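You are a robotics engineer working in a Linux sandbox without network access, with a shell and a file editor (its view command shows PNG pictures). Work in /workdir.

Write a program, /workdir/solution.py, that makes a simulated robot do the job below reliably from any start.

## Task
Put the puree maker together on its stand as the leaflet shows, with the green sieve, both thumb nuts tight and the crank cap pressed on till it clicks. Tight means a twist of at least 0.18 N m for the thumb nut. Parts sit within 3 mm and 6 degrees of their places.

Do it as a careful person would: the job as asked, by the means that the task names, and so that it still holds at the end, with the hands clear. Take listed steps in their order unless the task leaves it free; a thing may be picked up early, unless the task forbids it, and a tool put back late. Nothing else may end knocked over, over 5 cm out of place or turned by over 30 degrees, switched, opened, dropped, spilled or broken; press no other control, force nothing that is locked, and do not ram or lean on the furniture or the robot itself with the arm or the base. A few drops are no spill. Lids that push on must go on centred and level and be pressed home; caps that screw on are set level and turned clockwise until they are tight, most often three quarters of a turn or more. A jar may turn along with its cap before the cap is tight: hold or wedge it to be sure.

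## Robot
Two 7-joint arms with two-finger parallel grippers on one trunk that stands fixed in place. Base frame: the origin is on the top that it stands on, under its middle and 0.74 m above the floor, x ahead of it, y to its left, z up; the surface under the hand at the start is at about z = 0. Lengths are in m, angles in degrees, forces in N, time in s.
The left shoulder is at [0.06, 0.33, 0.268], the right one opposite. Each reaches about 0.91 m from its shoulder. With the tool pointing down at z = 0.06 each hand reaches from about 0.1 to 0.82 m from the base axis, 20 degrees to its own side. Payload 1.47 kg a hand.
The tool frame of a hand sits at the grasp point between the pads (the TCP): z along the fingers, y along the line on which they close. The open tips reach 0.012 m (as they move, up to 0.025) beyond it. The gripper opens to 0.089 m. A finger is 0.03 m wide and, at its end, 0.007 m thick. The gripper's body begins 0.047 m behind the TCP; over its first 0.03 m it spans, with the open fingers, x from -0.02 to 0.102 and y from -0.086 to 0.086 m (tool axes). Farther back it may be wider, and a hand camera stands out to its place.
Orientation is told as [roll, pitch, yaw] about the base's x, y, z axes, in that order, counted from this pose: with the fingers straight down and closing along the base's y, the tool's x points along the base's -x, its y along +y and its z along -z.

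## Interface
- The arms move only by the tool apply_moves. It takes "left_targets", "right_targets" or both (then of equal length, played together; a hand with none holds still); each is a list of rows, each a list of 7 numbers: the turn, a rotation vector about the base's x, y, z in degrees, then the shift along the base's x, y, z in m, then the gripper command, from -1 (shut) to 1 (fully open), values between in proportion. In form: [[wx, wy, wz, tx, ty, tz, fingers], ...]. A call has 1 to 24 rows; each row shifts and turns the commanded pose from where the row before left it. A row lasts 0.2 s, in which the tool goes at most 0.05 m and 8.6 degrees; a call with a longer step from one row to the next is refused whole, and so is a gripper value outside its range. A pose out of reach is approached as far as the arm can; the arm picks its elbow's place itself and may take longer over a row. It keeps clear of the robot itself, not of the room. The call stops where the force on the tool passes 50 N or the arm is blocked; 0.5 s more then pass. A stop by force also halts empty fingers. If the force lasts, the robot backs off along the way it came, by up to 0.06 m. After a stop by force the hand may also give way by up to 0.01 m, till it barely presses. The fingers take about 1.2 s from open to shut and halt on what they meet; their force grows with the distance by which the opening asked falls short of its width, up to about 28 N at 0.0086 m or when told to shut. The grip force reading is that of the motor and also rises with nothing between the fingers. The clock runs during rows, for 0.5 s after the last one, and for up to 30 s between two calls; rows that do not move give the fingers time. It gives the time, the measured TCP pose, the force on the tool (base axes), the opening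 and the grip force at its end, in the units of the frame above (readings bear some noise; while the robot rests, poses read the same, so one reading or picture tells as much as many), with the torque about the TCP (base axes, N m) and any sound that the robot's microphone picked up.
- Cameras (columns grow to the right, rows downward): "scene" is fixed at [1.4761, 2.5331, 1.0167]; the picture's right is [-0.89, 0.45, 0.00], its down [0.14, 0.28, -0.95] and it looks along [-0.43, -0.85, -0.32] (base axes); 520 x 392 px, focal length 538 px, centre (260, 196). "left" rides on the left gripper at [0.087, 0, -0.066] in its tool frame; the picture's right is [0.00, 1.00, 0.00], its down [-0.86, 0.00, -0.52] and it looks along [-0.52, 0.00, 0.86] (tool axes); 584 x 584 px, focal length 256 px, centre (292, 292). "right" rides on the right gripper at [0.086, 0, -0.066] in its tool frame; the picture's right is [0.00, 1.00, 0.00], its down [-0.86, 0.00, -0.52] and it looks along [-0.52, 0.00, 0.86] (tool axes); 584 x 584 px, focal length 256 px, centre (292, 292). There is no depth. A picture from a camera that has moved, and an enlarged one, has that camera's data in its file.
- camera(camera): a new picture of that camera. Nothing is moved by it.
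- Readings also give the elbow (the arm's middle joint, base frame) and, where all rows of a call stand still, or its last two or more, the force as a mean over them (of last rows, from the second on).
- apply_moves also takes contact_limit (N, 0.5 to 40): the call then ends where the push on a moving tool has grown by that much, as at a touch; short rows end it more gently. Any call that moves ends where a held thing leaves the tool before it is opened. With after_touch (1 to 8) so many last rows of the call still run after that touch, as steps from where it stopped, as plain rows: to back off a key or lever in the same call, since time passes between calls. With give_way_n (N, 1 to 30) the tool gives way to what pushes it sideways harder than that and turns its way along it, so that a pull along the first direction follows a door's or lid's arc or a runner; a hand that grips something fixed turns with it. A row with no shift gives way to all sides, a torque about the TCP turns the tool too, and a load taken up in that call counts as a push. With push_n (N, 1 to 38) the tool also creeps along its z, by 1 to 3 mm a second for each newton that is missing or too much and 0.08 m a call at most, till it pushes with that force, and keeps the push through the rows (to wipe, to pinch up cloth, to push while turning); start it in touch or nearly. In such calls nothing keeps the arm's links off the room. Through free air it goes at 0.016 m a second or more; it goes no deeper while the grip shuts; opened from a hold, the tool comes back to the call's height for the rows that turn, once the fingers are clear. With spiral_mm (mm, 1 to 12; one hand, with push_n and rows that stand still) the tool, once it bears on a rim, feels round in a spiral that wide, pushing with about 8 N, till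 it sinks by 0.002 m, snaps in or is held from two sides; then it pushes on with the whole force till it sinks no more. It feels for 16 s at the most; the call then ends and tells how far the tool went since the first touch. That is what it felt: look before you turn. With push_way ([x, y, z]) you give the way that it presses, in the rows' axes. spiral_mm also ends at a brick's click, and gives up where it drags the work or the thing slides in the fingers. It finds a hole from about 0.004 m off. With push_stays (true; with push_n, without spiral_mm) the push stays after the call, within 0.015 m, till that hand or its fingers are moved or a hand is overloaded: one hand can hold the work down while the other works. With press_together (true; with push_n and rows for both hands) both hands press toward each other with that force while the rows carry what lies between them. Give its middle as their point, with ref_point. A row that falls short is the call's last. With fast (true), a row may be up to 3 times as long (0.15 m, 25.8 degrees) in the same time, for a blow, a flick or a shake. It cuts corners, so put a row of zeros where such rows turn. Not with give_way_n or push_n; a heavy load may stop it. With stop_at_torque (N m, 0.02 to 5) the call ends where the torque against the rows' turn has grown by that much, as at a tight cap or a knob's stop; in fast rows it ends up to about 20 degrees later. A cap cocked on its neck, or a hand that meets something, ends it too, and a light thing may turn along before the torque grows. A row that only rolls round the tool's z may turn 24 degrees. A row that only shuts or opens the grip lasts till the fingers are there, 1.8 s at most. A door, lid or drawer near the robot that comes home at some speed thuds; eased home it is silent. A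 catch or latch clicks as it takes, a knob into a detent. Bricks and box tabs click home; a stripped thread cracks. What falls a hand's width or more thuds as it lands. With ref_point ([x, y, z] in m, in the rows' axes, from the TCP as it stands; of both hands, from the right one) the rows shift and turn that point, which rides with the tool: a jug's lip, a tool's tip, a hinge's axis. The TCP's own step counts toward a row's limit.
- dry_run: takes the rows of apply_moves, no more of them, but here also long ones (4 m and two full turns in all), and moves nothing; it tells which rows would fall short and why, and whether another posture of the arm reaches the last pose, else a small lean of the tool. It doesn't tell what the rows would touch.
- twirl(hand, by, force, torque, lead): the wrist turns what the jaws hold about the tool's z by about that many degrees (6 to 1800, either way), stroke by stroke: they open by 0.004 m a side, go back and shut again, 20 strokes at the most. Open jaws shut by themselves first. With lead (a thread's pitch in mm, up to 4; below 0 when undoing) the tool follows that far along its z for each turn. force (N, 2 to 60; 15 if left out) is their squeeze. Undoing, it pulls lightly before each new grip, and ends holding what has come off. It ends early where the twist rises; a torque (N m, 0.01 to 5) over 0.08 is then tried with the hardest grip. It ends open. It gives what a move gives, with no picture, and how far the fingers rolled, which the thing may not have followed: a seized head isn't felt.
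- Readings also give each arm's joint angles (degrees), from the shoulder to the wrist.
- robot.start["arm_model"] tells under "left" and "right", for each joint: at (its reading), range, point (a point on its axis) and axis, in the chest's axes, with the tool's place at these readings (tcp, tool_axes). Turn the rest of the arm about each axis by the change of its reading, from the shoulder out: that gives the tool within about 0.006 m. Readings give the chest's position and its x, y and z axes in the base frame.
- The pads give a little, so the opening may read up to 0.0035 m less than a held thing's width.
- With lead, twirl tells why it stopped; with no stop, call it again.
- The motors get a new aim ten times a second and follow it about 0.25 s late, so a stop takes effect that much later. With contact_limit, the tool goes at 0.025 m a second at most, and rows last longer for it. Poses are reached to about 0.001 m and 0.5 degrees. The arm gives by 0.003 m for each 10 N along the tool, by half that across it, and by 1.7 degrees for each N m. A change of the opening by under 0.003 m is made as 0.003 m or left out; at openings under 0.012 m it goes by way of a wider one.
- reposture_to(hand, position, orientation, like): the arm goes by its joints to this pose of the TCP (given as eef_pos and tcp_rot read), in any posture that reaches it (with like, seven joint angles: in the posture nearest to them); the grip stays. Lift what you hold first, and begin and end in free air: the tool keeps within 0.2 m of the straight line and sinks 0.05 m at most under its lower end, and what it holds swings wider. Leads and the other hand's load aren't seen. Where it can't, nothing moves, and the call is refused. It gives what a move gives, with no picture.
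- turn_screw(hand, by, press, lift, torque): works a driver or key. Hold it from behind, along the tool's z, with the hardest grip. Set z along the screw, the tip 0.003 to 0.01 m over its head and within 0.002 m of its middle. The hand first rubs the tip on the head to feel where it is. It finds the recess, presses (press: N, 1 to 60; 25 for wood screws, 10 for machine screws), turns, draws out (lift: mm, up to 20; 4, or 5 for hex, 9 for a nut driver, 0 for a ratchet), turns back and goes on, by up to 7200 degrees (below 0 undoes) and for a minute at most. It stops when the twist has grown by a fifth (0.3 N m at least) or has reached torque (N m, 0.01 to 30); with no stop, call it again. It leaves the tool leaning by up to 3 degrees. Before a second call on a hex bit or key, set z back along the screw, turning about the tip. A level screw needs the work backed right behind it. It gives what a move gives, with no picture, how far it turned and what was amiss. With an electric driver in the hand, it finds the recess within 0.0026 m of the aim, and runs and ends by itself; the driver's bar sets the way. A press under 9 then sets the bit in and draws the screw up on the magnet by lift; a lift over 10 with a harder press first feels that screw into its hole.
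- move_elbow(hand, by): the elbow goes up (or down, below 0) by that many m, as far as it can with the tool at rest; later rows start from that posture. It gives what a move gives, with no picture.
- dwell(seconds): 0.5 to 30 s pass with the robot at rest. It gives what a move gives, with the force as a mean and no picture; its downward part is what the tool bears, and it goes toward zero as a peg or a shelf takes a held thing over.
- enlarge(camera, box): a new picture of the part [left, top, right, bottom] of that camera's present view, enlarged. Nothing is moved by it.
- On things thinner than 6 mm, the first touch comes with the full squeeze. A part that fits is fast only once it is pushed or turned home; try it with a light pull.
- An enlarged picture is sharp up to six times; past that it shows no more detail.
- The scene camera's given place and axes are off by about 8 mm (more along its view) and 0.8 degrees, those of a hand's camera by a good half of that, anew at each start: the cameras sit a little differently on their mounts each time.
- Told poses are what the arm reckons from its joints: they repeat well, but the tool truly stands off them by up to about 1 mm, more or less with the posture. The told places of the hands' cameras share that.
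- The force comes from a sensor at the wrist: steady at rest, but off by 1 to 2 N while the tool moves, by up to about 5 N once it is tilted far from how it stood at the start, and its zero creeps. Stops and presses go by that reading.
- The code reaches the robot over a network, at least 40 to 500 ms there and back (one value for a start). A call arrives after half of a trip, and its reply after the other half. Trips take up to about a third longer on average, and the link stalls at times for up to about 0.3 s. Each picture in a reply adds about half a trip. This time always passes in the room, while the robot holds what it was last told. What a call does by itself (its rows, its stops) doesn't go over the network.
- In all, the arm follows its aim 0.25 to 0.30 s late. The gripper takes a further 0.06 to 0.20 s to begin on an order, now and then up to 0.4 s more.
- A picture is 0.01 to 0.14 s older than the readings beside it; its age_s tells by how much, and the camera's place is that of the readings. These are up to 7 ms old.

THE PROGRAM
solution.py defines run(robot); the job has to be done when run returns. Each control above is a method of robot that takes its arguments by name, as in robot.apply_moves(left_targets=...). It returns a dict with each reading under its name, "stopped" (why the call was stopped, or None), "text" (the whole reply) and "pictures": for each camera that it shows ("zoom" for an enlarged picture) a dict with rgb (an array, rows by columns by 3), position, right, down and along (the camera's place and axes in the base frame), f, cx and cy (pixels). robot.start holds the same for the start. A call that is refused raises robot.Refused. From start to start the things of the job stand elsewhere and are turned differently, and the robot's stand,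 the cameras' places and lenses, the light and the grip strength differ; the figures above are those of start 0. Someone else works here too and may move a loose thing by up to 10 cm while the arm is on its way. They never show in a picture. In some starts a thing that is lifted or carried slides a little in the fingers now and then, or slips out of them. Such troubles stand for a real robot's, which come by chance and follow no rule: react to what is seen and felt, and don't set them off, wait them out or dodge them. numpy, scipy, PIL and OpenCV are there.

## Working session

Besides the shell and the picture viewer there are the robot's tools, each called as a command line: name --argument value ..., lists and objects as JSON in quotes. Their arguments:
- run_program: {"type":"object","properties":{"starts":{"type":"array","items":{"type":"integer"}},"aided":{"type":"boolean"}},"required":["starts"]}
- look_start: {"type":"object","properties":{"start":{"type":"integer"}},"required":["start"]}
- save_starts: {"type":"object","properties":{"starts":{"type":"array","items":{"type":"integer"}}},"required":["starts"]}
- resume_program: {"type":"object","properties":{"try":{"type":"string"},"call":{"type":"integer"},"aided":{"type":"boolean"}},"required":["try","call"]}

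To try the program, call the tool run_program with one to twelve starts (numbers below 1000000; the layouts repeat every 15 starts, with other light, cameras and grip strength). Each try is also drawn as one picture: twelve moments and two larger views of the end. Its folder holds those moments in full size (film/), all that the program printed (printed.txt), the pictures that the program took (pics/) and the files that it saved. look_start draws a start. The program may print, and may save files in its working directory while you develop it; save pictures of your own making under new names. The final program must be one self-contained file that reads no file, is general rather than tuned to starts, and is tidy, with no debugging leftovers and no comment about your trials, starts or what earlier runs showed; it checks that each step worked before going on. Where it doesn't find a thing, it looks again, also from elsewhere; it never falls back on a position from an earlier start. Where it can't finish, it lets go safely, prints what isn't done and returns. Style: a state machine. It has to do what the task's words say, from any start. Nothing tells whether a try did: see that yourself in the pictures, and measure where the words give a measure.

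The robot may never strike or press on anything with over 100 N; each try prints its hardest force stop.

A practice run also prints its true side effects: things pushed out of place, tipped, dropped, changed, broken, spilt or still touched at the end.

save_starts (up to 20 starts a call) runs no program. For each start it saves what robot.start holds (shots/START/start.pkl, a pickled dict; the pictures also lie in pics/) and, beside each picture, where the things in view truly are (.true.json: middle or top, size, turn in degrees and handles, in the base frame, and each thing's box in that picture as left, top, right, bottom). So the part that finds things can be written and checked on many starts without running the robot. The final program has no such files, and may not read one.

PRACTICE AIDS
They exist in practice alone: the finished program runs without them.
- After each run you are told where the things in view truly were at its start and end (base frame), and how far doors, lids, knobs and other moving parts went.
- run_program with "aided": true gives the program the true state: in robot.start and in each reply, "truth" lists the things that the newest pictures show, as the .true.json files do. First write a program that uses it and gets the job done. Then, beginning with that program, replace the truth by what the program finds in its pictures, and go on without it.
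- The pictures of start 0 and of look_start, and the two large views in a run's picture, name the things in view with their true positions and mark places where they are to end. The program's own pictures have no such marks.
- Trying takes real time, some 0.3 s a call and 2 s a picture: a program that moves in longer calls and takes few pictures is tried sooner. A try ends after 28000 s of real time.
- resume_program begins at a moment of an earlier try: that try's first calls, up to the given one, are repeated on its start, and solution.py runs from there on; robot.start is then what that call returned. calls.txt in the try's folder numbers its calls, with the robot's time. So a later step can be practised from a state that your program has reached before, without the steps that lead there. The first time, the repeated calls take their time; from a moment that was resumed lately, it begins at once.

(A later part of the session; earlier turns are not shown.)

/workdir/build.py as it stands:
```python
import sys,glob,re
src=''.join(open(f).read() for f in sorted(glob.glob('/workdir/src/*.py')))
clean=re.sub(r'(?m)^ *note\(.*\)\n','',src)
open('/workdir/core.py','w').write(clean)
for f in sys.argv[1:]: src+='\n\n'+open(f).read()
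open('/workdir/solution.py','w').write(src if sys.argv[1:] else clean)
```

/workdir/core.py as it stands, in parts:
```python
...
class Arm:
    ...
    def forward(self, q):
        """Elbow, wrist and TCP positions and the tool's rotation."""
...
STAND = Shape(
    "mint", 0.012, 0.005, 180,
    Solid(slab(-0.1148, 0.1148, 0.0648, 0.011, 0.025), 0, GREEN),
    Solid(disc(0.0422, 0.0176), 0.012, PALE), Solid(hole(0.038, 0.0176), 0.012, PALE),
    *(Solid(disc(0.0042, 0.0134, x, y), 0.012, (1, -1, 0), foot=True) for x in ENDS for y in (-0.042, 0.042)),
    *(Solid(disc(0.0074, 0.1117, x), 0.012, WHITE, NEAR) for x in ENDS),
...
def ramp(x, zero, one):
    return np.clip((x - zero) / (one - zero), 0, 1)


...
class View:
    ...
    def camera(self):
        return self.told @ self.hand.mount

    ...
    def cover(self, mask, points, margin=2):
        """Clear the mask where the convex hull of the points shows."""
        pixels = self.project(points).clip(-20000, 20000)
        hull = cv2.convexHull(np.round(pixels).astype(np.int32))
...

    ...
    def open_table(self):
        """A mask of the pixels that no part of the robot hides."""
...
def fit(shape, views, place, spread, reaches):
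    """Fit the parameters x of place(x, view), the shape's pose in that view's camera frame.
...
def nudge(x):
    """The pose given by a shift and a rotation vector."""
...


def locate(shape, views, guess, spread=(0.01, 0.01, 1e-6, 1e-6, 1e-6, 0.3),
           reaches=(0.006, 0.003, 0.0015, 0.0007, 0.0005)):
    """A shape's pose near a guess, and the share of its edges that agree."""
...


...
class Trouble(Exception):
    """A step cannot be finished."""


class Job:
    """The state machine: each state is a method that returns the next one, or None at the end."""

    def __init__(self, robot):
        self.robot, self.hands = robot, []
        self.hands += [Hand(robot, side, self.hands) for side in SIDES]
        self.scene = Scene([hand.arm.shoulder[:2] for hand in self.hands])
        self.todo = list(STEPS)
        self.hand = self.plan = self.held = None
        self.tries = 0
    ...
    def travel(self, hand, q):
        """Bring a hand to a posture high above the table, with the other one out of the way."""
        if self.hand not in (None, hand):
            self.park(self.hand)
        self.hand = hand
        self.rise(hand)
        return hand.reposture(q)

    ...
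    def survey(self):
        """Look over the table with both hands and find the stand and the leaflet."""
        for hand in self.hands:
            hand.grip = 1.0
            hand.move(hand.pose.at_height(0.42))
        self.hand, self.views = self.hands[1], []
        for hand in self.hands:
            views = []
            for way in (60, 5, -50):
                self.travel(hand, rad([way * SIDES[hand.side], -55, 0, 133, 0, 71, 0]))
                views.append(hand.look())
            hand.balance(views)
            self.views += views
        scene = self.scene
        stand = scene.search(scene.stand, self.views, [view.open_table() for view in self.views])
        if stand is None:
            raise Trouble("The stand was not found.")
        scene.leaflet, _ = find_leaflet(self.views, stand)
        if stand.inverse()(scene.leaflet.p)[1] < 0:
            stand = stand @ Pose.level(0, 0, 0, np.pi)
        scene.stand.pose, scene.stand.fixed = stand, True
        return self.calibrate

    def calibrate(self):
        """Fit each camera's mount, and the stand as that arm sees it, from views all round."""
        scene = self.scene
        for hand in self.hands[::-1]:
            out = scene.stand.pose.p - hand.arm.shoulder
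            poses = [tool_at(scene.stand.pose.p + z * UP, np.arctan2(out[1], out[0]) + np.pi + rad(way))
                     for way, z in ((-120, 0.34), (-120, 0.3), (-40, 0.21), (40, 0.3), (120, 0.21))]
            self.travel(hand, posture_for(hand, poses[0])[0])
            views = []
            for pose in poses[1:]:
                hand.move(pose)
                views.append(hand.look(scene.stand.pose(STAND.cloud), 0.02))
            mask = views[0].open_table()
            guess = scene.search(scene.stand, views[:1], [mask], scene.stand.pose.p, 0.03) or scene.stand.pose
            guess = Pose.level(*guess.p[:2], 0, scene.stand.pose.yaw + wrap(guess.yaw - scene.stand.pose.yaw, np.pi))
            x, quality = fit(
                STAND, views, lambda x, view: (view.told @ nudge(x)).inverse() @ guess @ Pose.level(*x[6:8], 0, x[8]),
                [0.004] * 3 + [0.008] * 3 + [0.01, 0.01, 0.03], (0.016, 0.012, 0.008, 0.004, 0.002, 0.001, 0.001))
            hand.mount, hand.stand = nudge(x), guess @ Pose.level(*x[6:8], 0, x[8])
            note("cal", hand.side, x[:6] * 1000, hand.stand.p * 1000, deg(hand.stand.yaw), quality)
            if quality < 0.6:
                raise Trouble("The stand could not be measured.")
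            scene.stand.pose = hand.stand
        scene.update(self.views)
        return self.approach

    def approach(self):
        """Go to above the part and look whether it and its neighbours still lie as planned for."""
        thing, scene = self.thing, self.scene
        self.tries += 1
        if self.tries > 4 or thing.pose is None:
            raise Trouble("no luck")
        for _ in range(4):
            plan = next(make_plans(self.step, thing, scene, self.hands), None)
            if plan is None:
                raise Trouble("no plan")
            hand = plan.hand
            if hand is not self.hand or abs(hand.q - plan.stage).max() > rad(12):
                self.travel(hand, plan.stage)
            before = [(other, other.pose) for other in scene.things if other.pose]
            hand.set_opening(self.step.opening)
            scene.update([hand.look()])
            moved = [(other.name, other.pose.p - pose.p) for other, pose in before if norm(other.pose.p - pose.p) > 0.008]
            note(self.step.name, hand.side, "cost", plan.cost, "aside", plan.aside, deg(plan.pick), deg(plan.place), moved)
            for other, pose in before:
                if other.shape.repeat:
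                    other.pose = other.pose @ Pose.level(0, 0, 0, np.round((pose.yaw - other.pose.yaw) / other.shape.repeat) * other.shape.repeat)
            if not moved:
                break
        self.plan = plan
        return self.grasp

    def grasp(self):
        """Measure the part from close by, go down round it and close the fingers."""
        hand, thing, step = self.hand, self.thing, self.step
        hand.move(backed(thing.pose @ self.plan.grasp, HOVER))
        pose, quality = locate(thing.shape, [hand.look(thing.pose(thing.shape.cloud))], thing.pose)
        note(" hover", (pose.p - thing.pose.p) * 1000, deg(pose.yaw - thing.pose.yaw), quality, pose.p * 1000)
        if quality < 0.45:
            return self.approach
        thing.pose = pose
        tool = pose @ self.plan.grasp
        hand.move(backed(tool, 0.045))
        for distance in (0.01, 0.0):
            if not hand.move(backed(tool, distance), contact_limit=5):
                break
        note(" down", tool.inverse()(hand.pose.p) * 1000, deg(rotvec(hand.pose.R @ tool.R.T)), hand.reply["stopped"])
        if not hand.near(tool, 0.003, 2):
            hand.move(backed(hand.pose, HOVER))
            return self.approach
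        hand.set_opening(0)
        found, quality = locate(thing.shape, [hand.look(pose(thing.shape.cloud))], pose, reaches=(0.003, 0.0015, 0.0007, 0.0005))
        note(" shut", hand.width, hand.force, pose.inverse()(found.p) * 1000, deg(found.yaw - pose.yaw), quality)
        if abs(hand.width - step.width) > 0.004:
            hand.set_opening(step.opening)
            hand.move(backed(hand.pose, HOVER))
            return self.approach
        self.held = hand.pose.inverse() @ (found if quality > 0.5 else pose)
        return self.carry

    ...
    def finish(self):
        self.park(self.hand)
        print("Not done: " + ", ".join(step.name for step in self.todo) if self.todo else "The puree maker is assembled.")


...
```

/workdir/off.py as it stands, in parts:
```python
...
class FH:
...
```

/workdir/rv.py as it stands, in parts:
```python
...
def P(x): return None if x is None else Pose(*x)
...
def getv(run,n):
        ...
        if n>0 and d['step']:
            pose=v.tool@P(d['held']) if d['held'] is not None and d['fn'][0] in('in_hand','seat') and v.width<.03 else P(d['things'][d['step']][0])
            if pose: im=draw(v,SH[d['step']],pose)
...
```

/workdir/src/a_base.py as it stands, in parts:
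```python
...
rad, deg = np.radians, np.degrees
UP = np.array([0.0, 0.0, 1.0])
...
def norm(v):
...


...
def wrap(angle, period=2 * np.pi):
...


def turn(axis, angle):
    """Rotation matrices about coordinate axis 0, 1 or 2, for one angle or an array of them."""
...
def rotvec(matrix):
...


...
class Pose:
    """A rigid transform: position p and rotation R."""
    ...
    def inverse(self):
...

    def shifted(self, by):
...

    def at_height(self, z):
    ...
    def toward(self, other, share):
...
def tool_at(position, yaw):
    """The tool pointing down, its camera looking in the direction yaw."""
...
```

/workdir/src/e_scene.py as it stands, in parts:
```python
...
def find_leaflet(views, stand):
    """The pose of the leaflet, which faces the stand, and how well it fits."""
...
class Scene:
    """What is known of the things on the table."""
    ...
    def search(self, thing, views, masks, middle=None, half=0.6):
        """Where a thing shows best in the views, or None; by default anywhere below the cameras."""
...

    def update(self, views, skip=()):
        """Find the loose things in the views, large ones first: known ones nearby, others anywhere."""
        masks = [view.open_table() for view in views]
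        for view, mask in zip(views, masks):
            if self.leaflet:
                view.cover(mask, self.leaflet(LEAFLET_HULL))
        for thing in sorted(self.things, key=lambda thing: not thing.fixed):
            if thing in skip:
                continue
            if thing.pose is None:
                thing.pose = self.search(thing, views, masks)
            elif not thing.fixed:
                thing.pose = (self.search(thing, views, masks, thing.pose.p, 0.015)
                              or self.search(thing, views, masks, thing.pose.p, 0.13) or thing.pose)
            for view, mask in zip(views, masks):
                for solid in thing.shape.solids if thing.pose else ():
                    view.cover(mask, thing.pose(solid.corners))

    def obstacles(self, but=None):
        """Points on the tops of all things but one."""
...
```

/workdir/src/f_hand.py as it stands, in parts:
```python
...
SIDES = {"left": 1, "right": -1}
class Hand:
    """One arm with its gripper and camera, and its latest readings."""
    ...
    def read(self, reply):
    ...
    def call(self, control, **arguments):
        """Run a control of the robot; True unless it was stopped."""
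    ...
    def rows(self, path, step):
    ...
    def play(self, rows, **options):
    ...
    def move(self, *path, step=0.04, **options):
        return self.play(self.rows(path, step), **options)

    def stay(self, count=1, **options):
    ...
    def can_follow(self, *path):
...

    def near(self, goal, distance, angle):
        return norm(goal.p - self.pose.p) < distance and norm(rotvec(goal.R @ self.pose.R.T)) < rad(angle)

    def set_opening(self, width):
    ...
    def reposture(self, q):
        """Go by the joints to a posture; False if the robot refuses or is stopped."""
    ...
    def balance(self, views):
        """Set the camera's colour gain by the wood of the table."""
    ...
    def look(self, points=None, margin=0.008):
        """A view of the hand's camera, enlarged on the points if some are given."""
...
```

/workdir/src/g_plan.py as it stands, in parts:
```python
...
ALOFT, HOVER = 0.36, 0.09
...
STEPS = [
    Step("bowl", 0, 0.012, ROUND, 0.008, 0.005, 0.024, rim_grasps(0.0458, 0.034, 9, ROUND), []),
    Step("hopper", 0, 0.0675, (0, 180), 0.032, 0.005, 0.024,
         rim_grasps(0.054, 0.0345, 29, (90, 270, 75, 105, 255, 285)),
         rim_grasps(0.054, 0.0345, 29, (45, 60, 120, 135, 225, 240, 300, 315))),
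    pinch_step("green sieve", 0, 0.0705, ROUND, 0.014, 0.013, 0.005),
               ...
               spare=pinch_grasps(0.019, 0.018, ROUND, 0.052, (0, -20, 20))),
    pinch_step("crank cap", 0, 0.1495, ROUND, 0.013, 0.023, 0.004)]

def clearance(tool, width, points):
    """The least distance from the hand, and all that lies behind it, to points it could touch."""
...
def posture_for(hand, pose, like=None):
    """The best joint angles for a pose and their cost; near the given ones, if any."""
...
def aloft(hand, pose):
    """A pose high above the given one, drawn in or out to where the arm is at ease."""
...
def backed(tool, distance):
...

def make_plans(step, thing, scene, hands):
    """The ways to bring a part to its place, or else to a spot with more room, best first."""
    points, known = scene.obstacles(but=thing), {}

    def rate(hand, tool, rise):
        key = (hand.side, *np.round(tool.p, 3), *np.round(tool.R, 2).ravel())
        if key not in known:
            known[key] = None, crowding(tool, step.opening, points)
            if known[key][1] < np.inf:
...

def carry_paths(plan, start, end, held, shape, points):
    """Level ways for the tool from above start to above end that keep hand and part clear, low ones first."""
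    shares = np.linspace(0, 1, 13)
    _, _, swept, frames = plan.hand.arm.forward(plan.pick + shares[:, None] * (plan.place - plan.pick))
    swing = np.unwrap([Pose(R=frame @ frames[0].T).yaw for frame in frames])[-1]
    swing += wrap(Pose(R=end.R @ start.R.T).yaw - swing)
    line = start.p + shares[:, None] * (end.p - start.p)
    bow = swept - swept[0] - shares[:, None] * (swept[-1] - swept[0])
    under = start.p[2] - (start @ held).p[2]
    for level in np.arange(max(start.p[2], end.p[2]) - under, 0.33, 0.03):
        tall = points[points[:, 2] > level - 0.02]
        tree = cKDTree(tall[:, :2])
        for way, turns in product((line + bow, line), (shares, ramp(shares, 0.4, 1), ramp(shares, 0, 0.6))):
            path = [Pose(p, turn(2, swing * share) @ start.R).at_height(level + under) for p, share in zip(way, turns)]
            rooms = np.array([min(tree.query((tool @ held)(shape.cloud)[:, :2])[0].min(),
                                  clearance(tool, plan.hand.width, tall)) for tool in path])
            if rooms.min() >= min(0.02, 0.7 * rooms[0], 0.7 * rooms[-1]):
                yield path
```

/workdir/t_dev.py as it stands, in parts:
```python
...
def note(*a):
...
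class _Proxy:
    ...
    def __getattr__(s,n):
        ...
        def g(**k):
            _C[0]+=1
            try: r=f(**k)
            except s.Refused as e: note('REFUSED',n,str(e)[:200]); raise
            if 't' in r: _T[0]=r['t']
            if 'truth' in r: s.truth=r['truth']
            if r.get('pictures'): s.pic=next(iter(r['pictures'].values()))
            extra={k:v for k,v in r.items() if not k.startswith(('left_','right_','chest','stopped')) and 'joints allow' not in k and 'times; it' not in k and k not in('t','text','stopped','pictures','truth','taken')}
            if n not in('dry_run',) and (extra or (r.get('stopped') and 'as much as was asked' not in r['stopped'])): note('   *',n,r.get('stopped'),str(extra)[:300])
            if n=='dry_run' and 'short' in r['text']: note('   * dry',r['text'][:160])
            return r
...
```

View /workdir/tmp/a.png

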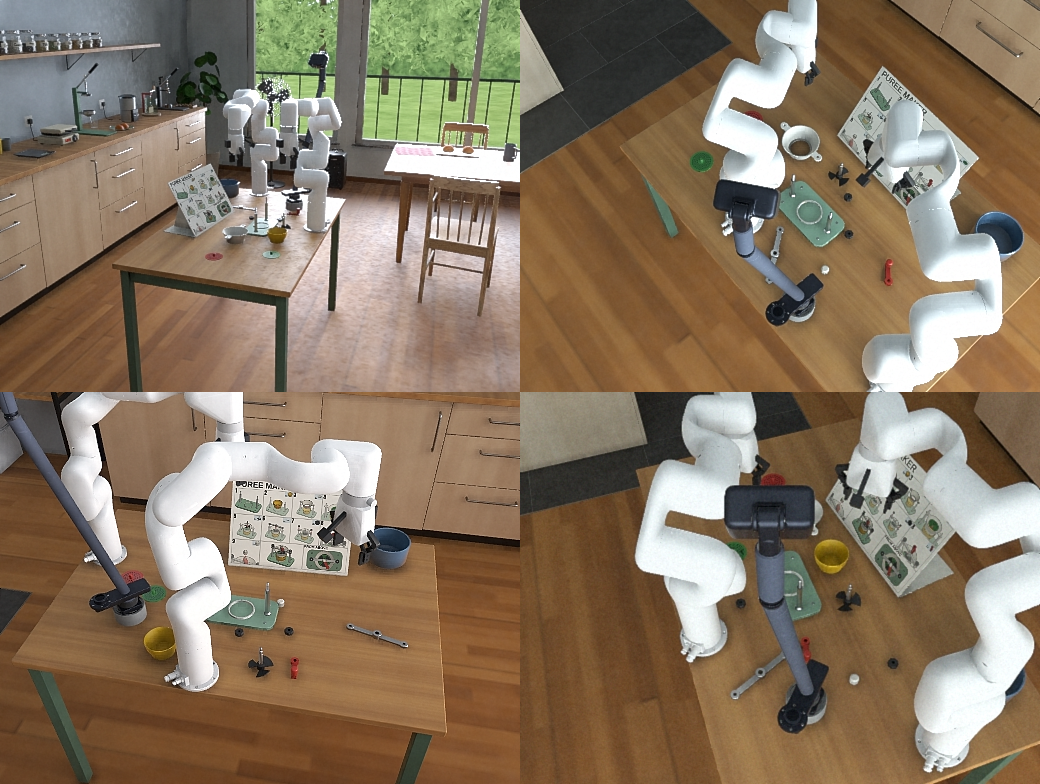

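```bash
cd /workdir; python3 - <<'E'
import re
s=open('src/g_plan.py').read()
i=s.index('def carry_paths')
s=s[:i]+'''def carry_paths(plan, start, end, held, shape, points):
    """Level ways for the tool from above start to above end that keep hand and part clear, low ones first."""
    shares = np.linspace(0, 1, 13)
    _, _, swept, frames = plan.hand.arm.forward(plan.pick + shares[:, None] * (plan.place - plan.pick))
    swing = np.unwrap([Pose(R=frame @ frames[0].T).yaw for frame in frames])[-1]
    swing += wrap(Pose(R=end.R @ start.R.T).yaw - swing)
    line = start.p + shares[:, None] * (end.p - start.p)
    bow = swept - swept[0] - shares[:, None] * (swept[-1] - swept[0])
    under = start.p[2] - (start @ held).p[2]
    for level in np.arange(max(start.p[2], end.p[2]) - under, 0.33, 0.02):
        tall = points[points[:, 2] > level - 0.02]
        tree = cKDTree(tall[:, :2])

        def room(tool):
            return min(tree.query((tool @ held)(shape.cloud)[:, :2])[0].min(), clearance(tool, plan.hand.width, tall))

        for way, turns in product((line + bow, line), (shares, ramp(shares, 0.4, 1), ramp(shares, 0, 0.6))):
            path = [Pose(p, turn(2, swing * share) @ start.R).at_height(level + under) for p, share in zip(way, turns)]
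            first, last = room(path[0]), room(path[-1])
            if all(room(tool) > min(0.02, 0.7 * first + 0.3 * norm(tool.p - path[0].p),
                                    0.7 * last + 0.3 * norm(tool.p - path[-1].p)) and min(first, last) > 0.005
                   for a, b in zip(path, path[1:]) for tool in (a.toward(b, k / 4) for k in range(4))):
                yield path
'''
s=s.replace("def make_plans(step, thing, scene, hands):","def make_plans(step, thing, scene, hands):")
open('src/g_plan.py','w').write(s)
s=open('src/f_hand.py').read()
s=s.replace('''        return self.play(self.rows(path, step), **options)
''','''        """Follow a path of poses; True if the hand got to its end."""
        return self.play(self.rows(path, step), **options) and self.near(path[-1], 0.004, 2.5)
''')
s=s.replace('''    def near(self''','''    def touch(self, goal, force=5):
        """Go slowly toward a pose; True if something was met on the way."""
        return not self.play(self.rows([goal], 0.04), contact_limit=force)

    def near(self''')
open('src/f_hand.py','w').write(s)
E
cat > src/h_job.py <<'E'


# ---------------------------------------------------------------- the job

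IN_HAND = (0.002, 0.0007, 0.002, 0.015, 0.04, 0.02)
ON_STAND = (0.002, 0.002, 0.002, 0.02, 0.02, 0.05)
FINE = (0.004, 0.002, 0.001, 0.0005)


class Trouble(Exception):
    """A step cannot be finished."""


class Job:
    """The state machine: each state is a method that returns the next one, or None at the end."""

    def __init__(self, robot):
        self.robot, self.hands = robot, []
        self.hands += [Hand(robot, side, self.hands) for side in SIDES]
        self.scene = Scene([hand.arm.shoulder[:2] for hand in self.hands])
        self.todo = list(STEPS)
        self.hand = self.plan = self.held = None
        self.tries, self.failed = 0, []

    def run(self):
        state = self.survey
        while state:
            try:
                state = state()
            except Trouble as trouble:
                print(trouble)
                state = self.finish

    @property
    def step(self):
        return self.todo[0]

    @property
    def thing(self):
        return self.scene[self.step.name]

    # Getting about

    def rise(self, hand):
        if hand.pose.p[2] < ALOFT - 0.01:
            hand.move(aloft(hand, hand.pose))

    def park(self, hand):
        self.rise(hand)
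        return hand.reposture(rad([90 * SIDES[hand.side], 0, 0, 85, 0, 95, 0]))

    def travel(self, hand, q):
        """Bring a hand to a posture high above the table, with the other one out of the way."""
        if self.hand not in (None, hand):
            self.park(self.hand)
        self.hand = hand
        self.rise(hand)
        return hand.reposture(q) or self.park(hand) and hand.reposture(q)

    # Measuring

    def measure_held(self):
        """Find how the part sits in the fingers; False if it does not show there."""
        hand, shape = self.hand, self.thing.shape
        view = hand.look((hand.pose @ self.held)(shape.cloud))
        pads = Pose((0, 0, 0.015))
        frame, best = view.camera.inverse() @ hand.pose @ pads, (0.0, None)
        for slide, swing in product((0, 0.005, 0.01), rad([0, -8, 8, -16, 16])):
            start = nudge([0, 0, slide, 0, swing, 0]) @ pads.inverse() @ self.held
            x, quality = fit(shape, [view], lambda x, _: frame @ nudge(x) @ start, IN_HAND, FINE)
            if quality > best[0]:
                best = quality, pads @ nudge(x) @ start
            if quality > 0.7:
                break
        note("  held", hand.width, best[0], best[1] and (best[1].p - self.held.p) * 1000, best[1] and deg(rotvec(best[1].R @ self.held.R.T)), slide, swing)
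        if best[0] > 0.5:
            self.held = best[1]
        return best[0] > 0.5

    # States

    def survey(self):
        """Look over the table with both hands and find the stand and the leaflet."""
        for hand in self.hands:
            hand.grip = 1.0
            hand.move(hand.pose.at_height(0.42))
        self.hand, self.views = self.hands[1], []
        for hand in self.hands:
            views = []
            for way in (60, 5, -50):
                self.travel(hand, rad([way * SIDES[hand.side], -55, 0, 133, 0, 71, 0]))
                views.append(hand.look())
            hand.balance(views)
            self.views += views
        scene = self.scene
        stand = scene.search(scene.stand, self.views, [view.open_table() for view in self.views])
        if stand is None:
            raise Trouble("The stand was not found.")
        scene.leaflet, _ = find_leaflet(self.views, stand)
        if stand.inverse()(scene.leaflet.p)[1] < 0:
            stand = stand @ Pose.level(0, 0, 0, np.pi)
        scene.stand.pose, scene.stand.fixed = stand, True
        return self.calibrate

    def calibrate(self):
        """Fit each camera's mount, and the stand as that arm sees it, from views all round."""
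        scene = self.scene
        for hand in self.hands[::-1]:
            out = scene.stand.pose.p - hand.arm.shoulder
            poses = [tool_at(scene.stand.pose.p + z * UP, np.arctan2(out[1], out[0]) + np.pi + rad(way))
                     for way, z in ((-120, 0.34), (-120, 0.3), (-40, 0.21), (40, 0.3), (120, 0.21))]
            self.travel(hand, posture_for(hand, poses[0])[0])
            views = []
            for pose in poses[1:]:
                hand.move(pose)
                views.append(hand.look(scene.stand.pose(STAND.cloud), 0.02))
            mask = views[0].open_table()
            guess = scene.search(scene.stand, views[:1], [mask], scene.stand.pose.p, 0.03) or scene.stand.pose
            guess = Pose.level(*guess.p[:2], 0, scene.stand.pose.yaw + wrap(guess.yaw - scene.stand.pose.yaw, np.pi))
            x, quality = fit(
                STAND, views, lambda x, view: (view.told @ nudge(x)).inverse() @ guess @ Pose.level(*x[6:8], 0, x[8]),
                [0.004] * 3 + [0.008] * 3 + [0.01, 0.01, 0.03], (0.016, 0.012, 0.008, 0.004, 0.002, 0.001, 0.001))
            hand.mount, hand.stand = nudge(x), guess @ Pose.level(*x[6:8], 0, x[8])
            note("cal", hand.side, x[:6] * 1000, hand.stand.p * 1000, deg(hand.stand.yaw), quality)
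            if quality < 0.6:
                raise Trouble("The stand could not be measured.")
            scene.stand.pose = hand.stand
        scene.update(self.views)
        return self.approach

    def approach(self):
        """Go to above the part and look whether it and its neighbours still lie as planned for."""
        thing, scene = self.thing, self.scene
        self.tries += 1
        if self.tries > 8 or thing.pose is None:
            raise Trouble("no luck")
        for plan in make_plans(self.step, thing, scene, self.hands):
            hand = plan.hand
            if any(hand is other and abs(q - plan.pick).max() < rad(20) for other, q in self.failed):
                continue
            if hand is self.hand and abs(hand.q - plan.stage).max() < rad(12) or self.travel(hand, plan.stage):
                break
            self.failed.append((hand, plan.pick))
        else:
            raise Trouble("no plan")
        self.plan = plan
        hand.set_opening(self.step.opening)
        moved = scene.update([hand.look()])
        note(self.step.name.upper(), hand.side, "cost", plan.cost, "aside" * plan.aside, deg(plan.pick).round(), deg(plan.place).round(), [t.name for t in moved])
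        return self.approach if moved else self.grasp

    def grasp(self):
        """Measure the part from close by, go down round it and close the fingers."""
        hand, thing, step, plan = self.hand, self.thing, self.step, self.plan
        tool = thing.pose @ plan.grasp
        if not (hand.can_follow(backed(tool, HOVER), tool) and hand.move(backed(tool, HOVER))):
            self.failed.append((hand, plan.pick))
            return self.approach
        pose, quality = locate(thing.shape, [hand.look(thing.pose(thing.shape.cloud))], thing.pose)
        note("  hover", (pose.p - thing.pose.p)[:2] * 1000, deg(wrap(pose.yaw - thing.pose.yaw)), quality)
        if quality < 0.45:
            return self.approach
        thing.pose = pose
        tool = pose @ plan.grasp
        if any(hand.touch(backed(tool, distance)) for distance in (0.01, 0.0)) or not hand.near(tool, 0.003, 2):
            note("  blocked", tool.inverse()(hand.pose.p) * 1000, deg(rotvec(hand.pose.R @ tool.R.T)), hand.force)
            hand.move(backed(hand.pose, HOVER))
            return self.approach
        hand.set_opening(0)
        self.held = hand.pose.inverse() @ pose
        if abs(hand.width - step.width) > 0.003:
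            note("  missed", hand.width)
            hand.set_opening(step.opening)
            hand.move(backed(hand.pose, HOVER))
            return self.approach
        return self.carry

    def carry(self):
        hand, plan, step, thing = self.hand, self.plan, self.step, self.thing
        hand.move(backed(hand.pose, 0.03), step=0.02)
        self.measure_held()
        end = (plan.goal @ self.held.inverse()).shifted((step.entry + 0.012) * UP)
        paths = carry_paths(plan, hand.pose, end, self.held, thing.shape, self.scene.obstacles(but=thing))
        path = next((path for _, path in zip(range(8), paths) if hand.can_follow(*path, end)), None)
        if path:
            ok = hand.move(*path, end, step=0.03)
        else:
            ok = self.travel(hand, posture_for(hand, aloft(hand, end), plan.place)[0]) and hand.move(end, step=0.03)
        note("  carried", ok, path and (path[0] @ self.held).p[2], deg(hand.q - plan.place).round())
        if not ok:
            hand.look()
            raise Trouble("lost")
        self.measure_held()
        return self.seat

    def seat(self):
        hand, plan, step, thing = self.hand, self.plan, self.step, self.thing
        tool = plan.goal @ self.held.inverse()
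        hand.move(tool.shifted((step.entry + 0.004) * UP))
        for attempt in range(3):
            hand.touch(tool.shifted(-0.003 * UP))
            gap = hand.pose.p[2] - tool.p[2]
            note("  touch", (hand.pose.p - tool.p) * 1000, hand.force)
            if gap < 0.002 or step.name.endswith("nut") or step.name == "crank cap":
                break
            hand.stay(4, push_n=10, spiral_mm=3, push_way=[0, 0, -1])
            note("  spiral", (hand.pose.p - tool.p) * 1000, hand.force)
            tool = Pose((*hand.pose.p[:2], tool.p[2]), tool.R)
        if step.name.endswith("nut") and not plan.aside:
            hand.look((hand.pose @ self.held)(thing.shape.cloud), 0.02)
            for _ in range(4):
                hand.call("twirl", hand=hand.side, by=1800, force=15, torque=0.25, lead=1.25)
                note("  twirl", (hand.pose.p - tool.p) * 1000, deg(hand.q[6]), hand.width, hand.force)
                if hand.reply["stopped"]:
                    break
        if step.name == "crank cap" and not plan.aside:
            hand.stay(10, push_n=26)
            note("  press", (hand.pose.p - tool.p) * 1000, hand.force)
        hand.move(hand.pose.shifted(0.0003 * max(hand.force[2], 0) * UP))
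        hand.set_opening(step.opening)
        hand.move(backed(hand.pose, 0.06))
        found, quality = locate(thing.shape, [hand.look(plan.goal(thing.shape.cloud), 0.02)], plan.goal, ON_STAND, FINE)
        note("  check", plan.goal.inverse()(found.p) * 1000, deg(rotvec(plan.goal.R.T @ found.R)), quality)
        thing.pose, thing.fixed = plan.goal, not plan.aside
        self.tries, self.failed = 0, []
        if thing.fixed:
            self.todo.pop(0)
        return self.approach if self.todo else self.finish

    def finish(self):
        self.park(self.hand)
        print("Not done: " + ", ".join(step.name for step in self.todo) if self.todo else "The puree maker is assembled.")


def run(robot):
    Job(robot).run()
E
python3 - <<'E'
s=open('/workdir/src/e_scene.py').read()
s=s.replace('''        """Find the loose things in the views, large ones first: known ones nearby, others anywhere."""
        masks = [view.open_table() for view in views]
''','''        """Find the loose things in the views, large ones first: known ones nearby, others anywhere.

        Gives those that have turned up or moved.
        """
        masks, moved = [view.open_table() for view in views], []
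''')
s=s.replace('''            if thing in skip:
                continue
            if thing.pose is None:
''','''            before = thing.pose
            if before is None:
''')
s=s.replace('''thing.pose.p, 0.13) or thing.pose)
''','''thing.pose.p, 0.13) or thing.pose)
                spin = wrap(thing.pose.yaw - before.yaw, thing.shape.repeat) if thing.shape.repeat else 0
                thing.pose = Pose.level(*thing.pose.p, before.yaw + spin)
            if thing.pose and (before is None or norm(thing.pose(thing.shape.cloud) - before(thing.shape.cloud)).max() > 0.01):
                moved.append(thing)
''')
s=s.replace('''                    view.cover(mask, thing.pose(solid.corners))
''','''                    view.cover(mask, thing.pose(solid.corners))
        return moved
''')
s=s.replace("def update(self, views, skip=()):","def update(self, views):")
open('/workdir/src/e_scene.py','w').write(s)
s=open('/workdir/t_dev.py').read()
s=s.replace("note('   *',n,r.get('stopped'),str(extra)[:300])","note('   *',n,(r.get('stopped') or '')[:140],str(extra)[:260])")
open('/workdir/t_dev.py','w').write(s)
E
sed -i "s/in('in_hand','seat')/in('measure_held','seat')/" rv.py
python3 build.py t_dev.py && python3 -c "import solution"
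```

```text
(no output)
```

run_program --starts '[11]' --aided true

```text
start 11: the program ran to its end; ended at 444 s after 205 calls; force stops 0; side effects: fm nut1 is still touched; picture: runs/008_start11/film.png
truly, at the start (base frame, m): puree bowl middle [0.434, 0.118, 0.026], turned -147.0 degrees; puree hopper middle [0.546, 0.264, 0.025], turned -131.0 degrees; fine sieve middle [0.345, 0.397, 0.009], turned 51.0 degrees; puree paddle middle [0.331, 0.02, 0.044], turned 34.0 degrees; bridge bar middle [0.024, 0.139, 0.008], turned -22.0 degrees; puree crank middle [0.138, 0.062, 0.02], turned -151.0 degrees; thumb nut middle [0.199, -0.158, 0.009], turned 94.0 degrees; thumb nut middle [0.19, 0.287, 0.009], turned -158.0 degrees; crank cap middle [0.115, -0.083, 0.01], turned -94.0 degrees; leaflet middle [0.609, 0.007, 0.133], turned -127.0 degrees; coarse sieve middle [0.661, 0.421, 0.009], turned -135.0 degrees
truly, at the end (base frame, m): puree bowl middle [0.308, 0.196, 0.038], turned -133.0 degrees; puree hopper middle [0.307, 0.195, 0.093], turned 45.0 degrees; fine sieve middle [0.307, 0.195, 0.08], turned 5.0 degrees; puree paddle middle [0.309, 0.196, 0.118], turned 104.0 degrees; bridge bar middle [0.307, 0.194, 0.126], turned -135.0 degrees; puree crank middle [0.138, 0.062, 0.02], turned -151.0 degrees; thumb nut middle [0.368, 0.255, 0.134], turned 149.0 degrees; thumb nut middle [0.189, 0.287, 0.339], turned -158.0 degrees; crank cap middle [0.115, -0.083, 0.01], turned -94.0 degrees
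lost
Not done: second thumb nut, crank, crank cap
```

```bash
cd /workdir; cat runs/008_start11/log.txt | cut -c1-330
```

```text
37s c25 v10 cal right [6.3 -3.9 -0.41 -6.1 5.0 0.46] [306.7 194.2 0.00] -135.2 0.91
55s c36 v14 cal left [1.8 -0.09 -3.0 -3.6 -1.6 -0.61] [307.8 194.6 0.00] -135.2 0.92
73s c41 v15 BOWL right cost 0.09  [62.0 40.0 -6.0 89.0 -5.0 56.0 30.0] [77.0 38.0 -6.0 90.0 -5.0 57.0 30.0] ()
76s c44 v16   hover [0.20 0.25] 0.00 0.71
84s c49 v17   held 0.0056 0.97 [-4.3 -0.00 1.5] [-0.32 -0.98 0.76] 0 0.00
88s c51 v17   carried True 0.09 [-3.0 -2.0 3.0 1.00 -3.0 1.00 1.00]
88s c52 v18   held 0.0056 0.93 [-0.84 0.24 0.52] [-0.29 -0.60 0.04] 0 0.00
91s c54 v18   touch [-0.17 0.01 3.3] [-0.10 0.00 -0.10]
97s c55 v18    * apply_moves stopped in row 4 (right hand): it sank and bears again, or is held from two sides; the commanded pose is now the measured one {'the right tool went since the first touch': [0.0014, -0.0029, -0.0064]}
97s c55 v18   spiral [1.5 -2.0 -3.2] [-0.10 -0.50 1.4]
98s c56 v18   touch [-0.20 -0.20 -2.8] [-0.50 -1.7 1.2]
100s c60 v19   check [-0.32 -0.11 -1.8] [0.43 0.77 -0.0000] 1.00
112s c65 v20 HOPPER left cost 2.5  [78.0 30.0 -68.0 145.0 2.0 13.0 -20.0] [-45.0 6.0 5.0 128.0 9.0 74.0 105.0] ()
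114s c68 v21   hover [-0.69 0.90] -0.02 0.97
122s c73 v22   held 0.0040 0.77 [-0.08 0.72 1.7] [-1.1 -0.46 -0.97] 0 0.00
129s c76 v22   carried True 0.17 [80.0 -3.0 -81.0 -3.0 2.0 7.0 0.00]
129s c77 v23   held 0.0040 0.80 [0.61 -0.95 -1.7] [0.61 0.71 -0.33] 0 0.00
133s c79 v23   touch [0.01 -0.16 -1.1] [-0.60 0.40 0.40]
136s c83 v24   check [0.67 -0.02 0.19] [-0.32 0.09 0.20] 0.84
144s c87 v25 GREEN SIEVE left cost 1.5  [20.0 -7.0 -8.0 165.0 -2.0 22.0 -135.0] [-32.0 -25.0 3.0 164.0 2.0 41.0 -135.0] ()
146s c90 v26   hover [-0.58 -0.26] -0.0000 0.90
154s c95 v27   held 0.0127 1.00 [-1.2 0.48 0.42] [-0.12 -0.16 -0.00] 0 0.00
159s c97 v27   carried True 0.18 [24.0 -6.0 -25.0 -3.0 -17.0 8.0 14.0]
159s c98 v28   held 0.0127 1.00 [0.78 -0.18 0.21] [0.02 0.19 0.01] 0 0.00
161s c100 v28   touch [0.15 -0.62 -0.33] [-0.40 0.10 0.80]
164s c104 v29   check [1.1 -0.21 -0.57] [-0.02 -0.36 -0.0000] 1.00
175s c109 v30 PADDLE right cost 0.38  [54.0 12.0 -2.0 133.0 1.00 35.0 95.0] [65.0 26.0 -0.00 98.0 0.00 56.0 35.0] ()
177s c112 v31   hover [0.23 0.13] 0.85 0.52
184s c117 v32   held 0.0116 0.79 [0.59 0.18 -0.60] [0.28 -0.33 -1.0] 0 0.00
189s c119 v32   carried True 0.14 [-13.0 -2.0 16.0 -2.0 -8.0 4.0 7.0]
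189s c120 v33   held 0.0116 0.74 [-0.76 -0.64 0.41] [-0.06 0.40 0.94] 0 0.00
192s c122 v33   touch [-0.44 1.3 0.19] [0.20 -0.10 0.60]
194s c126 v34   check [1.5 0.20 0.17] [-0.31 -0.09 -1.9] 0.48
200s c130 v35 BRIDGE BAR right cost 3.1  [23.0 50.0 71.0 126.0 -63.0 54.0 -25.0] [69.0 20.0 -4.0 105.0 2.0 55.0 20.0] ()
202s c133 v36   hover [0.62 -0.29] -0.24 0.88
210s c138 v37   held 0.0160 0.77 [0.52 -0.21 -0.11] [0.14 -0.32 0.20] 0 0.00
217s c141 v37   carried True 0.19 [-63.0 26.0 85.0 -7.0 -48.0 23.0 31.0]
217s c142 v38   held 0.0160 0.71 [-0.87 0.45 -1.1] [0.03 0.50 0.22] 0 0.00
221s c144 v38   touch [0.83 1.0 1.7] [0.10 -0.80 2.0]
224s c148 v39   check [-0.74 0.04 0.77] [-0.07 0.37 0.21] 0.76
236s c153 v40 FIRST THUMB NUT left cost 0.43  [-76.0 25.0 2.0 120.0 -2.0 35.0 135.0] [-17.0 -24.0 3.0 154.0 2.0 51.0 135.0] ()
238s c156 v41   hover [-1.0 0.23] -0.51 0.96
245s c161 v42   held 0.0289 1.00 [-0.03 -0.24 -0.07] [-0.01 0.10 -0.11] 0 0.00
253s c164 v42   carried True 0.18 [-30.0 -8.0 28.0 -4.0 17.0 9.0 -14.0]
253s c165 v43   held 0.0289 1.00 [0.10 0.23 0.17] [0.01 0.00 -0.11] 0 0.00
255s c167 v43   touch [-0.59 -0.37 8.7] [-0.20 0.00 0.70]
317s c169 v44    * twirl  {'fingers rolled': 970.0, 'strokes': 6}
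317s c169 v44   twirl [-0.29 0.23 4.9] 175.4 0.0439 [-0.40 0.50 -0.20]
378s c170 v44    * twirl  {'fingers rolled': 900.0, 'strokes': 6}
378s c170 v44   twirl [0.11 -0.37 1.5] 175.5 0.0439 [-0.60 0.30 -0.20]
414s c171 v44    * twirl the twist at the wrist rose to the torque asked for {'fingers rolled': 285.0, 'strokes': 4}
414s c171 v44   twirl [-0.19 0.03 0.51] 92.8 0.0439 [-0.60 0.40 0.00]
418s c175 v45   check [-1.0 0.12 2.7] [0.11 -0.28 -8.5] 0.64
423s c178 v45 REFUSED reposture_to it found no way there; nothing moved
424s c180 v45 REFUSED reposture_to it found no way there; nothing moved
431s c184 v46 SECOND THUMB NUT left cost 7.5  [-68.0 -11.0 39.0 167.0 -162.0 -23.0 135.0] [-49.0 -36.0 3.0 161.0 2.0 54.0 140.0] ()
433s c187 v47   hover [-0.02 -0.39] 10.6 0.84
440s c192 v48   held 0.0268 0.94 [-0.85 -0.56 1.3] [0.37 -1.2 -0.40] 0 0.00
440s c193 v48    * dry left hand would fall short: row 9, 10, 11, 12, 13, 14 (row 9: joint 6, 7 at its end (1 is at the shoulder); short by 0.007 m and 8.0 degrees; another posture of
440s c194 v48    * dry left hand would fall short: row 11, 12, 13, 14 (row 11: joint 6, 7 at its end (1 is at the shoulder); short by 0.01 m and 18.0 degrees; another posture of the a
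440s c195 v48    * dry left hand would fall short: row 6, 7, 8, 9, 10, 11, 12, 13, 14 (row 6: joint 6, 7 at its end (1 is at the shoulder); short by 0.007 m and 14.0 degrees; another 
440s c196 v48    * dry left hand would fall short: row 8, 9, 10, 11, 12, 13, 14 (row 8: joint 6, 7 at its end (1 is at the shoulder); short by 0.024 m and 12.0 degrees; another postur
440s c197 v48    * dry left hand would fall short: row 11, 12, 13, 14 (row 11: joint 6, 7 at its end (1 is at the shoulder); short by 0.021 m and 22.0 degrees; another posture of the 
440s c198 v48    * dry left hand would fall short: row 5, 6, 7, 8, 9, 10, 11, 12, 13, 14 (row 5: joint 6, 7 at its end (1 is at the shoulder); short by 0.025 m and 14.0 degrees; anoth
440s c199 v48    * dry left hand would fall short: row 9, 10, 11, 12, 13, 14 (row 9: joint 6, 7 at its end (1 is at the shoulder); short by 0.009 m and 11.0 degrees; another posture o
440s c200 v48    * dry left hand would fall short: row 11, 12, 13, 14 (row 11: joint 6, 7 at its end (1 is at the shoulder); short by 0.011 m and 20.0 degrees; another posture of the 
444s c202 v48 REFUSED reposture_to it found no way there; nothing moved
444s c203 v48 REFUSED reposture_to it found no way there; nothing moved
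444s c203 v48   carried False None [-29.0 -10.0 20.0 -32.0 -166.0 -148.0 -20.0]
444s c205 v49 REFUSED reposture_to it found no way there; nothing moved
444s c205 v49 end
```

```bash
cd /workdir; python3 rv.py 008 16 18 23 31 33 34 38 44; cat o7.py
```

```text
from o4 import *
np.set_printoptions(precision=0)
for s in map(int,sys.argv[1:]):
    vs=survey(s); sc=Scene([a.shoulder[:2] for a in ARMS.values()]); sc.stand.pose=sc.search(sc.stand,vs,[v.open_table() for v in vs]); sc.stand.fixed=True
    sc.leaflet,ls=find_leaflet(vs,sc.stand.pose); sc.update(vs)
    if sc.stand.pose.inverse()(sc.leaflet.p)[1]<0: sc.stand.pose=sc.stand.pose@Pose.level(0,0,0,np.pi)
    hands=[vs[0].hand,vs[3].hand]
    for h in hands: h.arm=ARMS[h.side]; h.stand=sc.stand.pose
    print('--',s,[t.name for t in sc.things if t.pose is None],round(ls,1))
    for st in STEPS:
      for rep in range(3):
        th=sc[st.name]; t=time.time(); p=next(make_plans(st,th,sc,hands),None)
        if p is None: print(st.name,'NO PLAN'); break
        pts=sc.obstacles(th)
        c1,c2=clearance(th.pose@p.grasp,st.opening,pts),clearance(p.goal@p.grasp,st.opening,pts)
        if p.cost>4 or min(c1,c2)<.008 or rep: print(f'{st.name[:12]:13s}{p.hand.side[0]} {p.cost:5.1f} clr {c1*1e3:3.0f} {c2*1e3:3.0f}',deg(p.pick),deg(p.place),f'{time.time()-t:.1f}s',('ASIDE',round(180-deg(p.grasp.tilt)),(p.goal.p[:2]*1000).round().tolist()) if p.aside else '')
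        th.pose=p.goal; th.fixed=not p.aside
        if th.fixed: break
```

View /workdir/tmp/a.png

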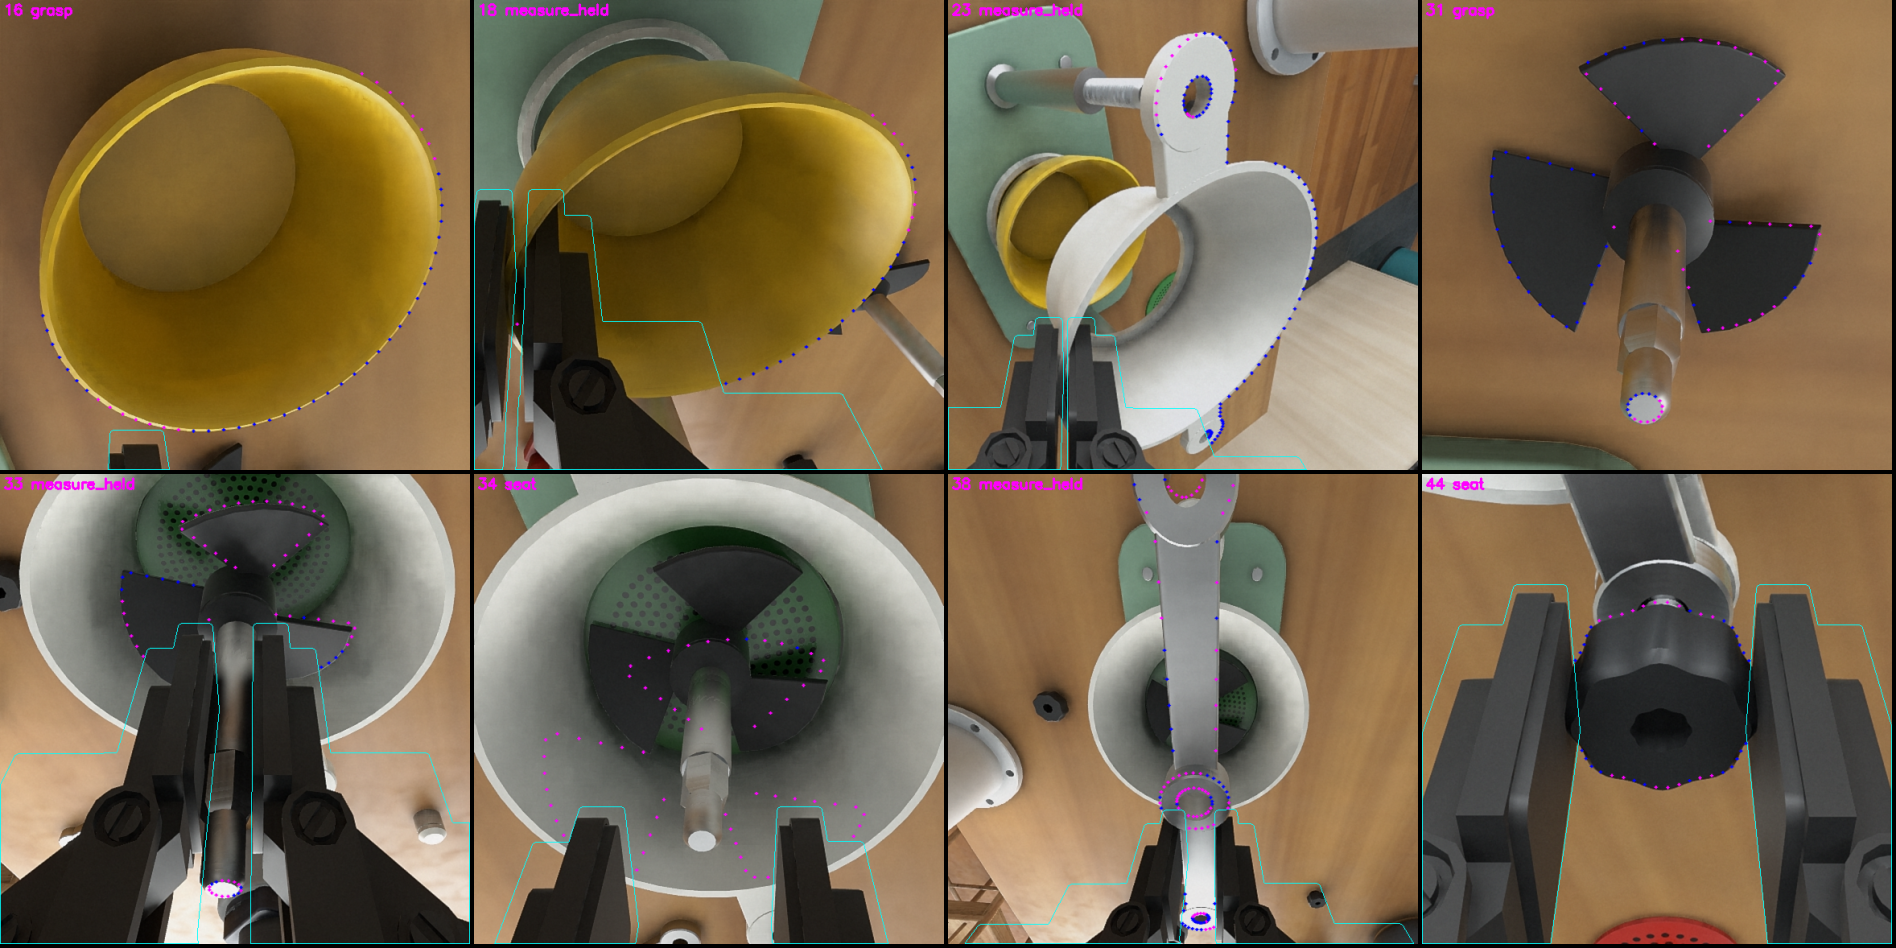

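```bash
cd /workdir; cat >> rv.py <<'E'
def scene_of(run,n):
    d=getv(run,n).d; sc=Scene([a.shoulder[:2] for a in ARMS.values()]); sc.leaflet=P(d['leaflet'])
    for t in sc.things: t.pose,t.fixed=P(d['things'][t.name][0]),d['things'][t.name][1]
    hands=[FH(k) for k in ARMS]
    for h in hands: h.arm=ARMS[h.side]; h.stand=sc.stand.pose
    return sc,hands,next(s for s in STEPS if s.name==d['step'])
E
cat > tmp/z.py <<'E'
import sys; sys.path.insert(0,'/workdir')
from rv import *
np.set_printoptions(precision=0)
sc,hands,st=scene_of('008',46); th=sc[st.name]; pts=sc.obstacles(th)
for g,pen in st.grasps:
    tool=th.pose@g; out=[]
    for h in hands:
        q,c=posture_for(h,tool); out+=[round(c,1),None if q is None else deg(q)]
    print(round(deg(g.yaw)),round(clearance(tool,st.opening,pts)*1000),*out)
for i,p in zip(range(8),make_plans(st,th,sc,hands)): print(p.hand.side,round(p.cost,1),p.aside,deg(p.stage),deg(p.pick),deg(p.place))
E
python3 tmp/z.py
```

```text
0 0 0.8 [ -65.  -10.   37.  167. -163.  -23.  -65.] 0.2 [  59.   48.   26.   85.  -24.   52. -110.]
0 2 0.8 [ 25. -10. -36. 167. 164. -22. -40.] 0.2 [  62.   47.   21.   85.  -19.   51. -135.]
0 2 0.8 [ -65.  -10.   37.  167. -163.  -23. -110.] 0.7 [  52.   51.   36.   84.  -33.   55. -150.]
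0 1 0.8 [ 25. -10. -36. 167. 164. -22. -85.] 2.5 [  36.   69.   66.   82.  -65.   71. -160.]
0 0 0.8 [  28.  -11.  -38.  167.  163.  -23. -105.] 1.0 [ 73.  45.   7.  86.  -6.  50. 150.]
0 0 0.8 [  25.  -10.  -36.  167.  164.  -22. -130.] 0.2 [ 62.  47.  21.  85. -19.  51. 135.]
0 0 1.0 [  39.  -13.  -46.  168.  156.  -24. -140.] 0.2 [ 59.  48.  26.  85. -24.  52. 115.]
0 9 0.8 [ -68.  -11.   40.  167. -162.  -23.  135.] 0.2 [ 62.  47.  21.  85. -19.  51.  90.]
0 0 0.8 [ -65.  -10.   37.  167. -163.  -23.  115.] 0.2 [ 59.  48.  26.  85. -24.  52.  70.]
0 2 0.8 [ 25. -10. -36. 167. 164. -22. 140.] 0.2 [ 62.  47.  21.  85. -19.  51.  45.]
0 2 0.8 [ -65.  -10.   37.  167. -163.  -23.   70.] 0.2 [ 59.  48.  26.  85. -24.  52.  25.]
0 1 0.8 [ 25. -10. -36. 167. 164. -22.  95.] 0.2 [ 62.  47.  21.  85. -19.  51.   0.]
0 0 0.8 [ -65.  -10.   37.  167. -163.  -23.   25.] 0.2 [ 59.  48.  26.  85. -24.  52. -20.]
0 0 0.8 [ 25. -10. -36. 167. 164. -22.  50.] 0.2 [ 62.  47.  21.  85. -19.  51. -45.]
0 0 0.8 [ -65.  -10.   37.  167. -163.  -23.  -20.] 0.2 [ 59.  48.  26.  85. -24.  52. -65.]
0 0 0.8 [ 25. -10. -36. 167. 164. -22.   5.] 0.2 [ 62.  47.  21.  85. -19.  51. -90.]
right 3.0 False [75. 30.  5. 55. -2. 96. 80.] [ 62.  47.  21.  85. -19.  51.  90.] [ 72.  11.  -4. 117.   1.  53.  90.]
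right 3.1 False [75. 30.  5. 55. -2. 96. 80.] [ 62.  47.  21.  85. -19.  51.  90.] [ 72.  11.  -4. 117.   1.  53.  75.]
right 3.1 False [75. 30.  5. 55. -2. 96. 80.] [ 62.  47.  21.  85. -19.  51.  90.] [ 72.  11.  -4. 117.   1.  53. 105.]
right 3.1 False [75. 30.  5. 55. -2. 96. 80.] [ 62.  47.  21.  85. -19.  51.  90.] [ 72.  11.  -4. 117.   1.  53. 120.]
right 3.1 False [75. 30.  5. 55. -2. 96. 80.] [ 62.  47.  21.  85. -19.  51.  90.] [ 72.  11.  -4. 117.   1.  53.  60.]
right 3.1 False [75. 30.  5. 55. -2. 96. 80.] [ 62.  47.  21.  85. -19.  51.  90.] [ 72.  11.  -4. 117.   1.  53. 135.]
right 3.1 False [75. 30.  5. 55. -2. 96. 80.] [ 62.  47.  21.  85. -19.  51.  90.] [ 72.  11.  -4. 117.   1.  53.  45.]
right 3.2 False [75. 30.  5. 55. -2. 96. 80.] [ 62.  47.  21.  85. -19.  51.  90.] [ 72.  11.  -4. 117.   1.  53.  30.]
```

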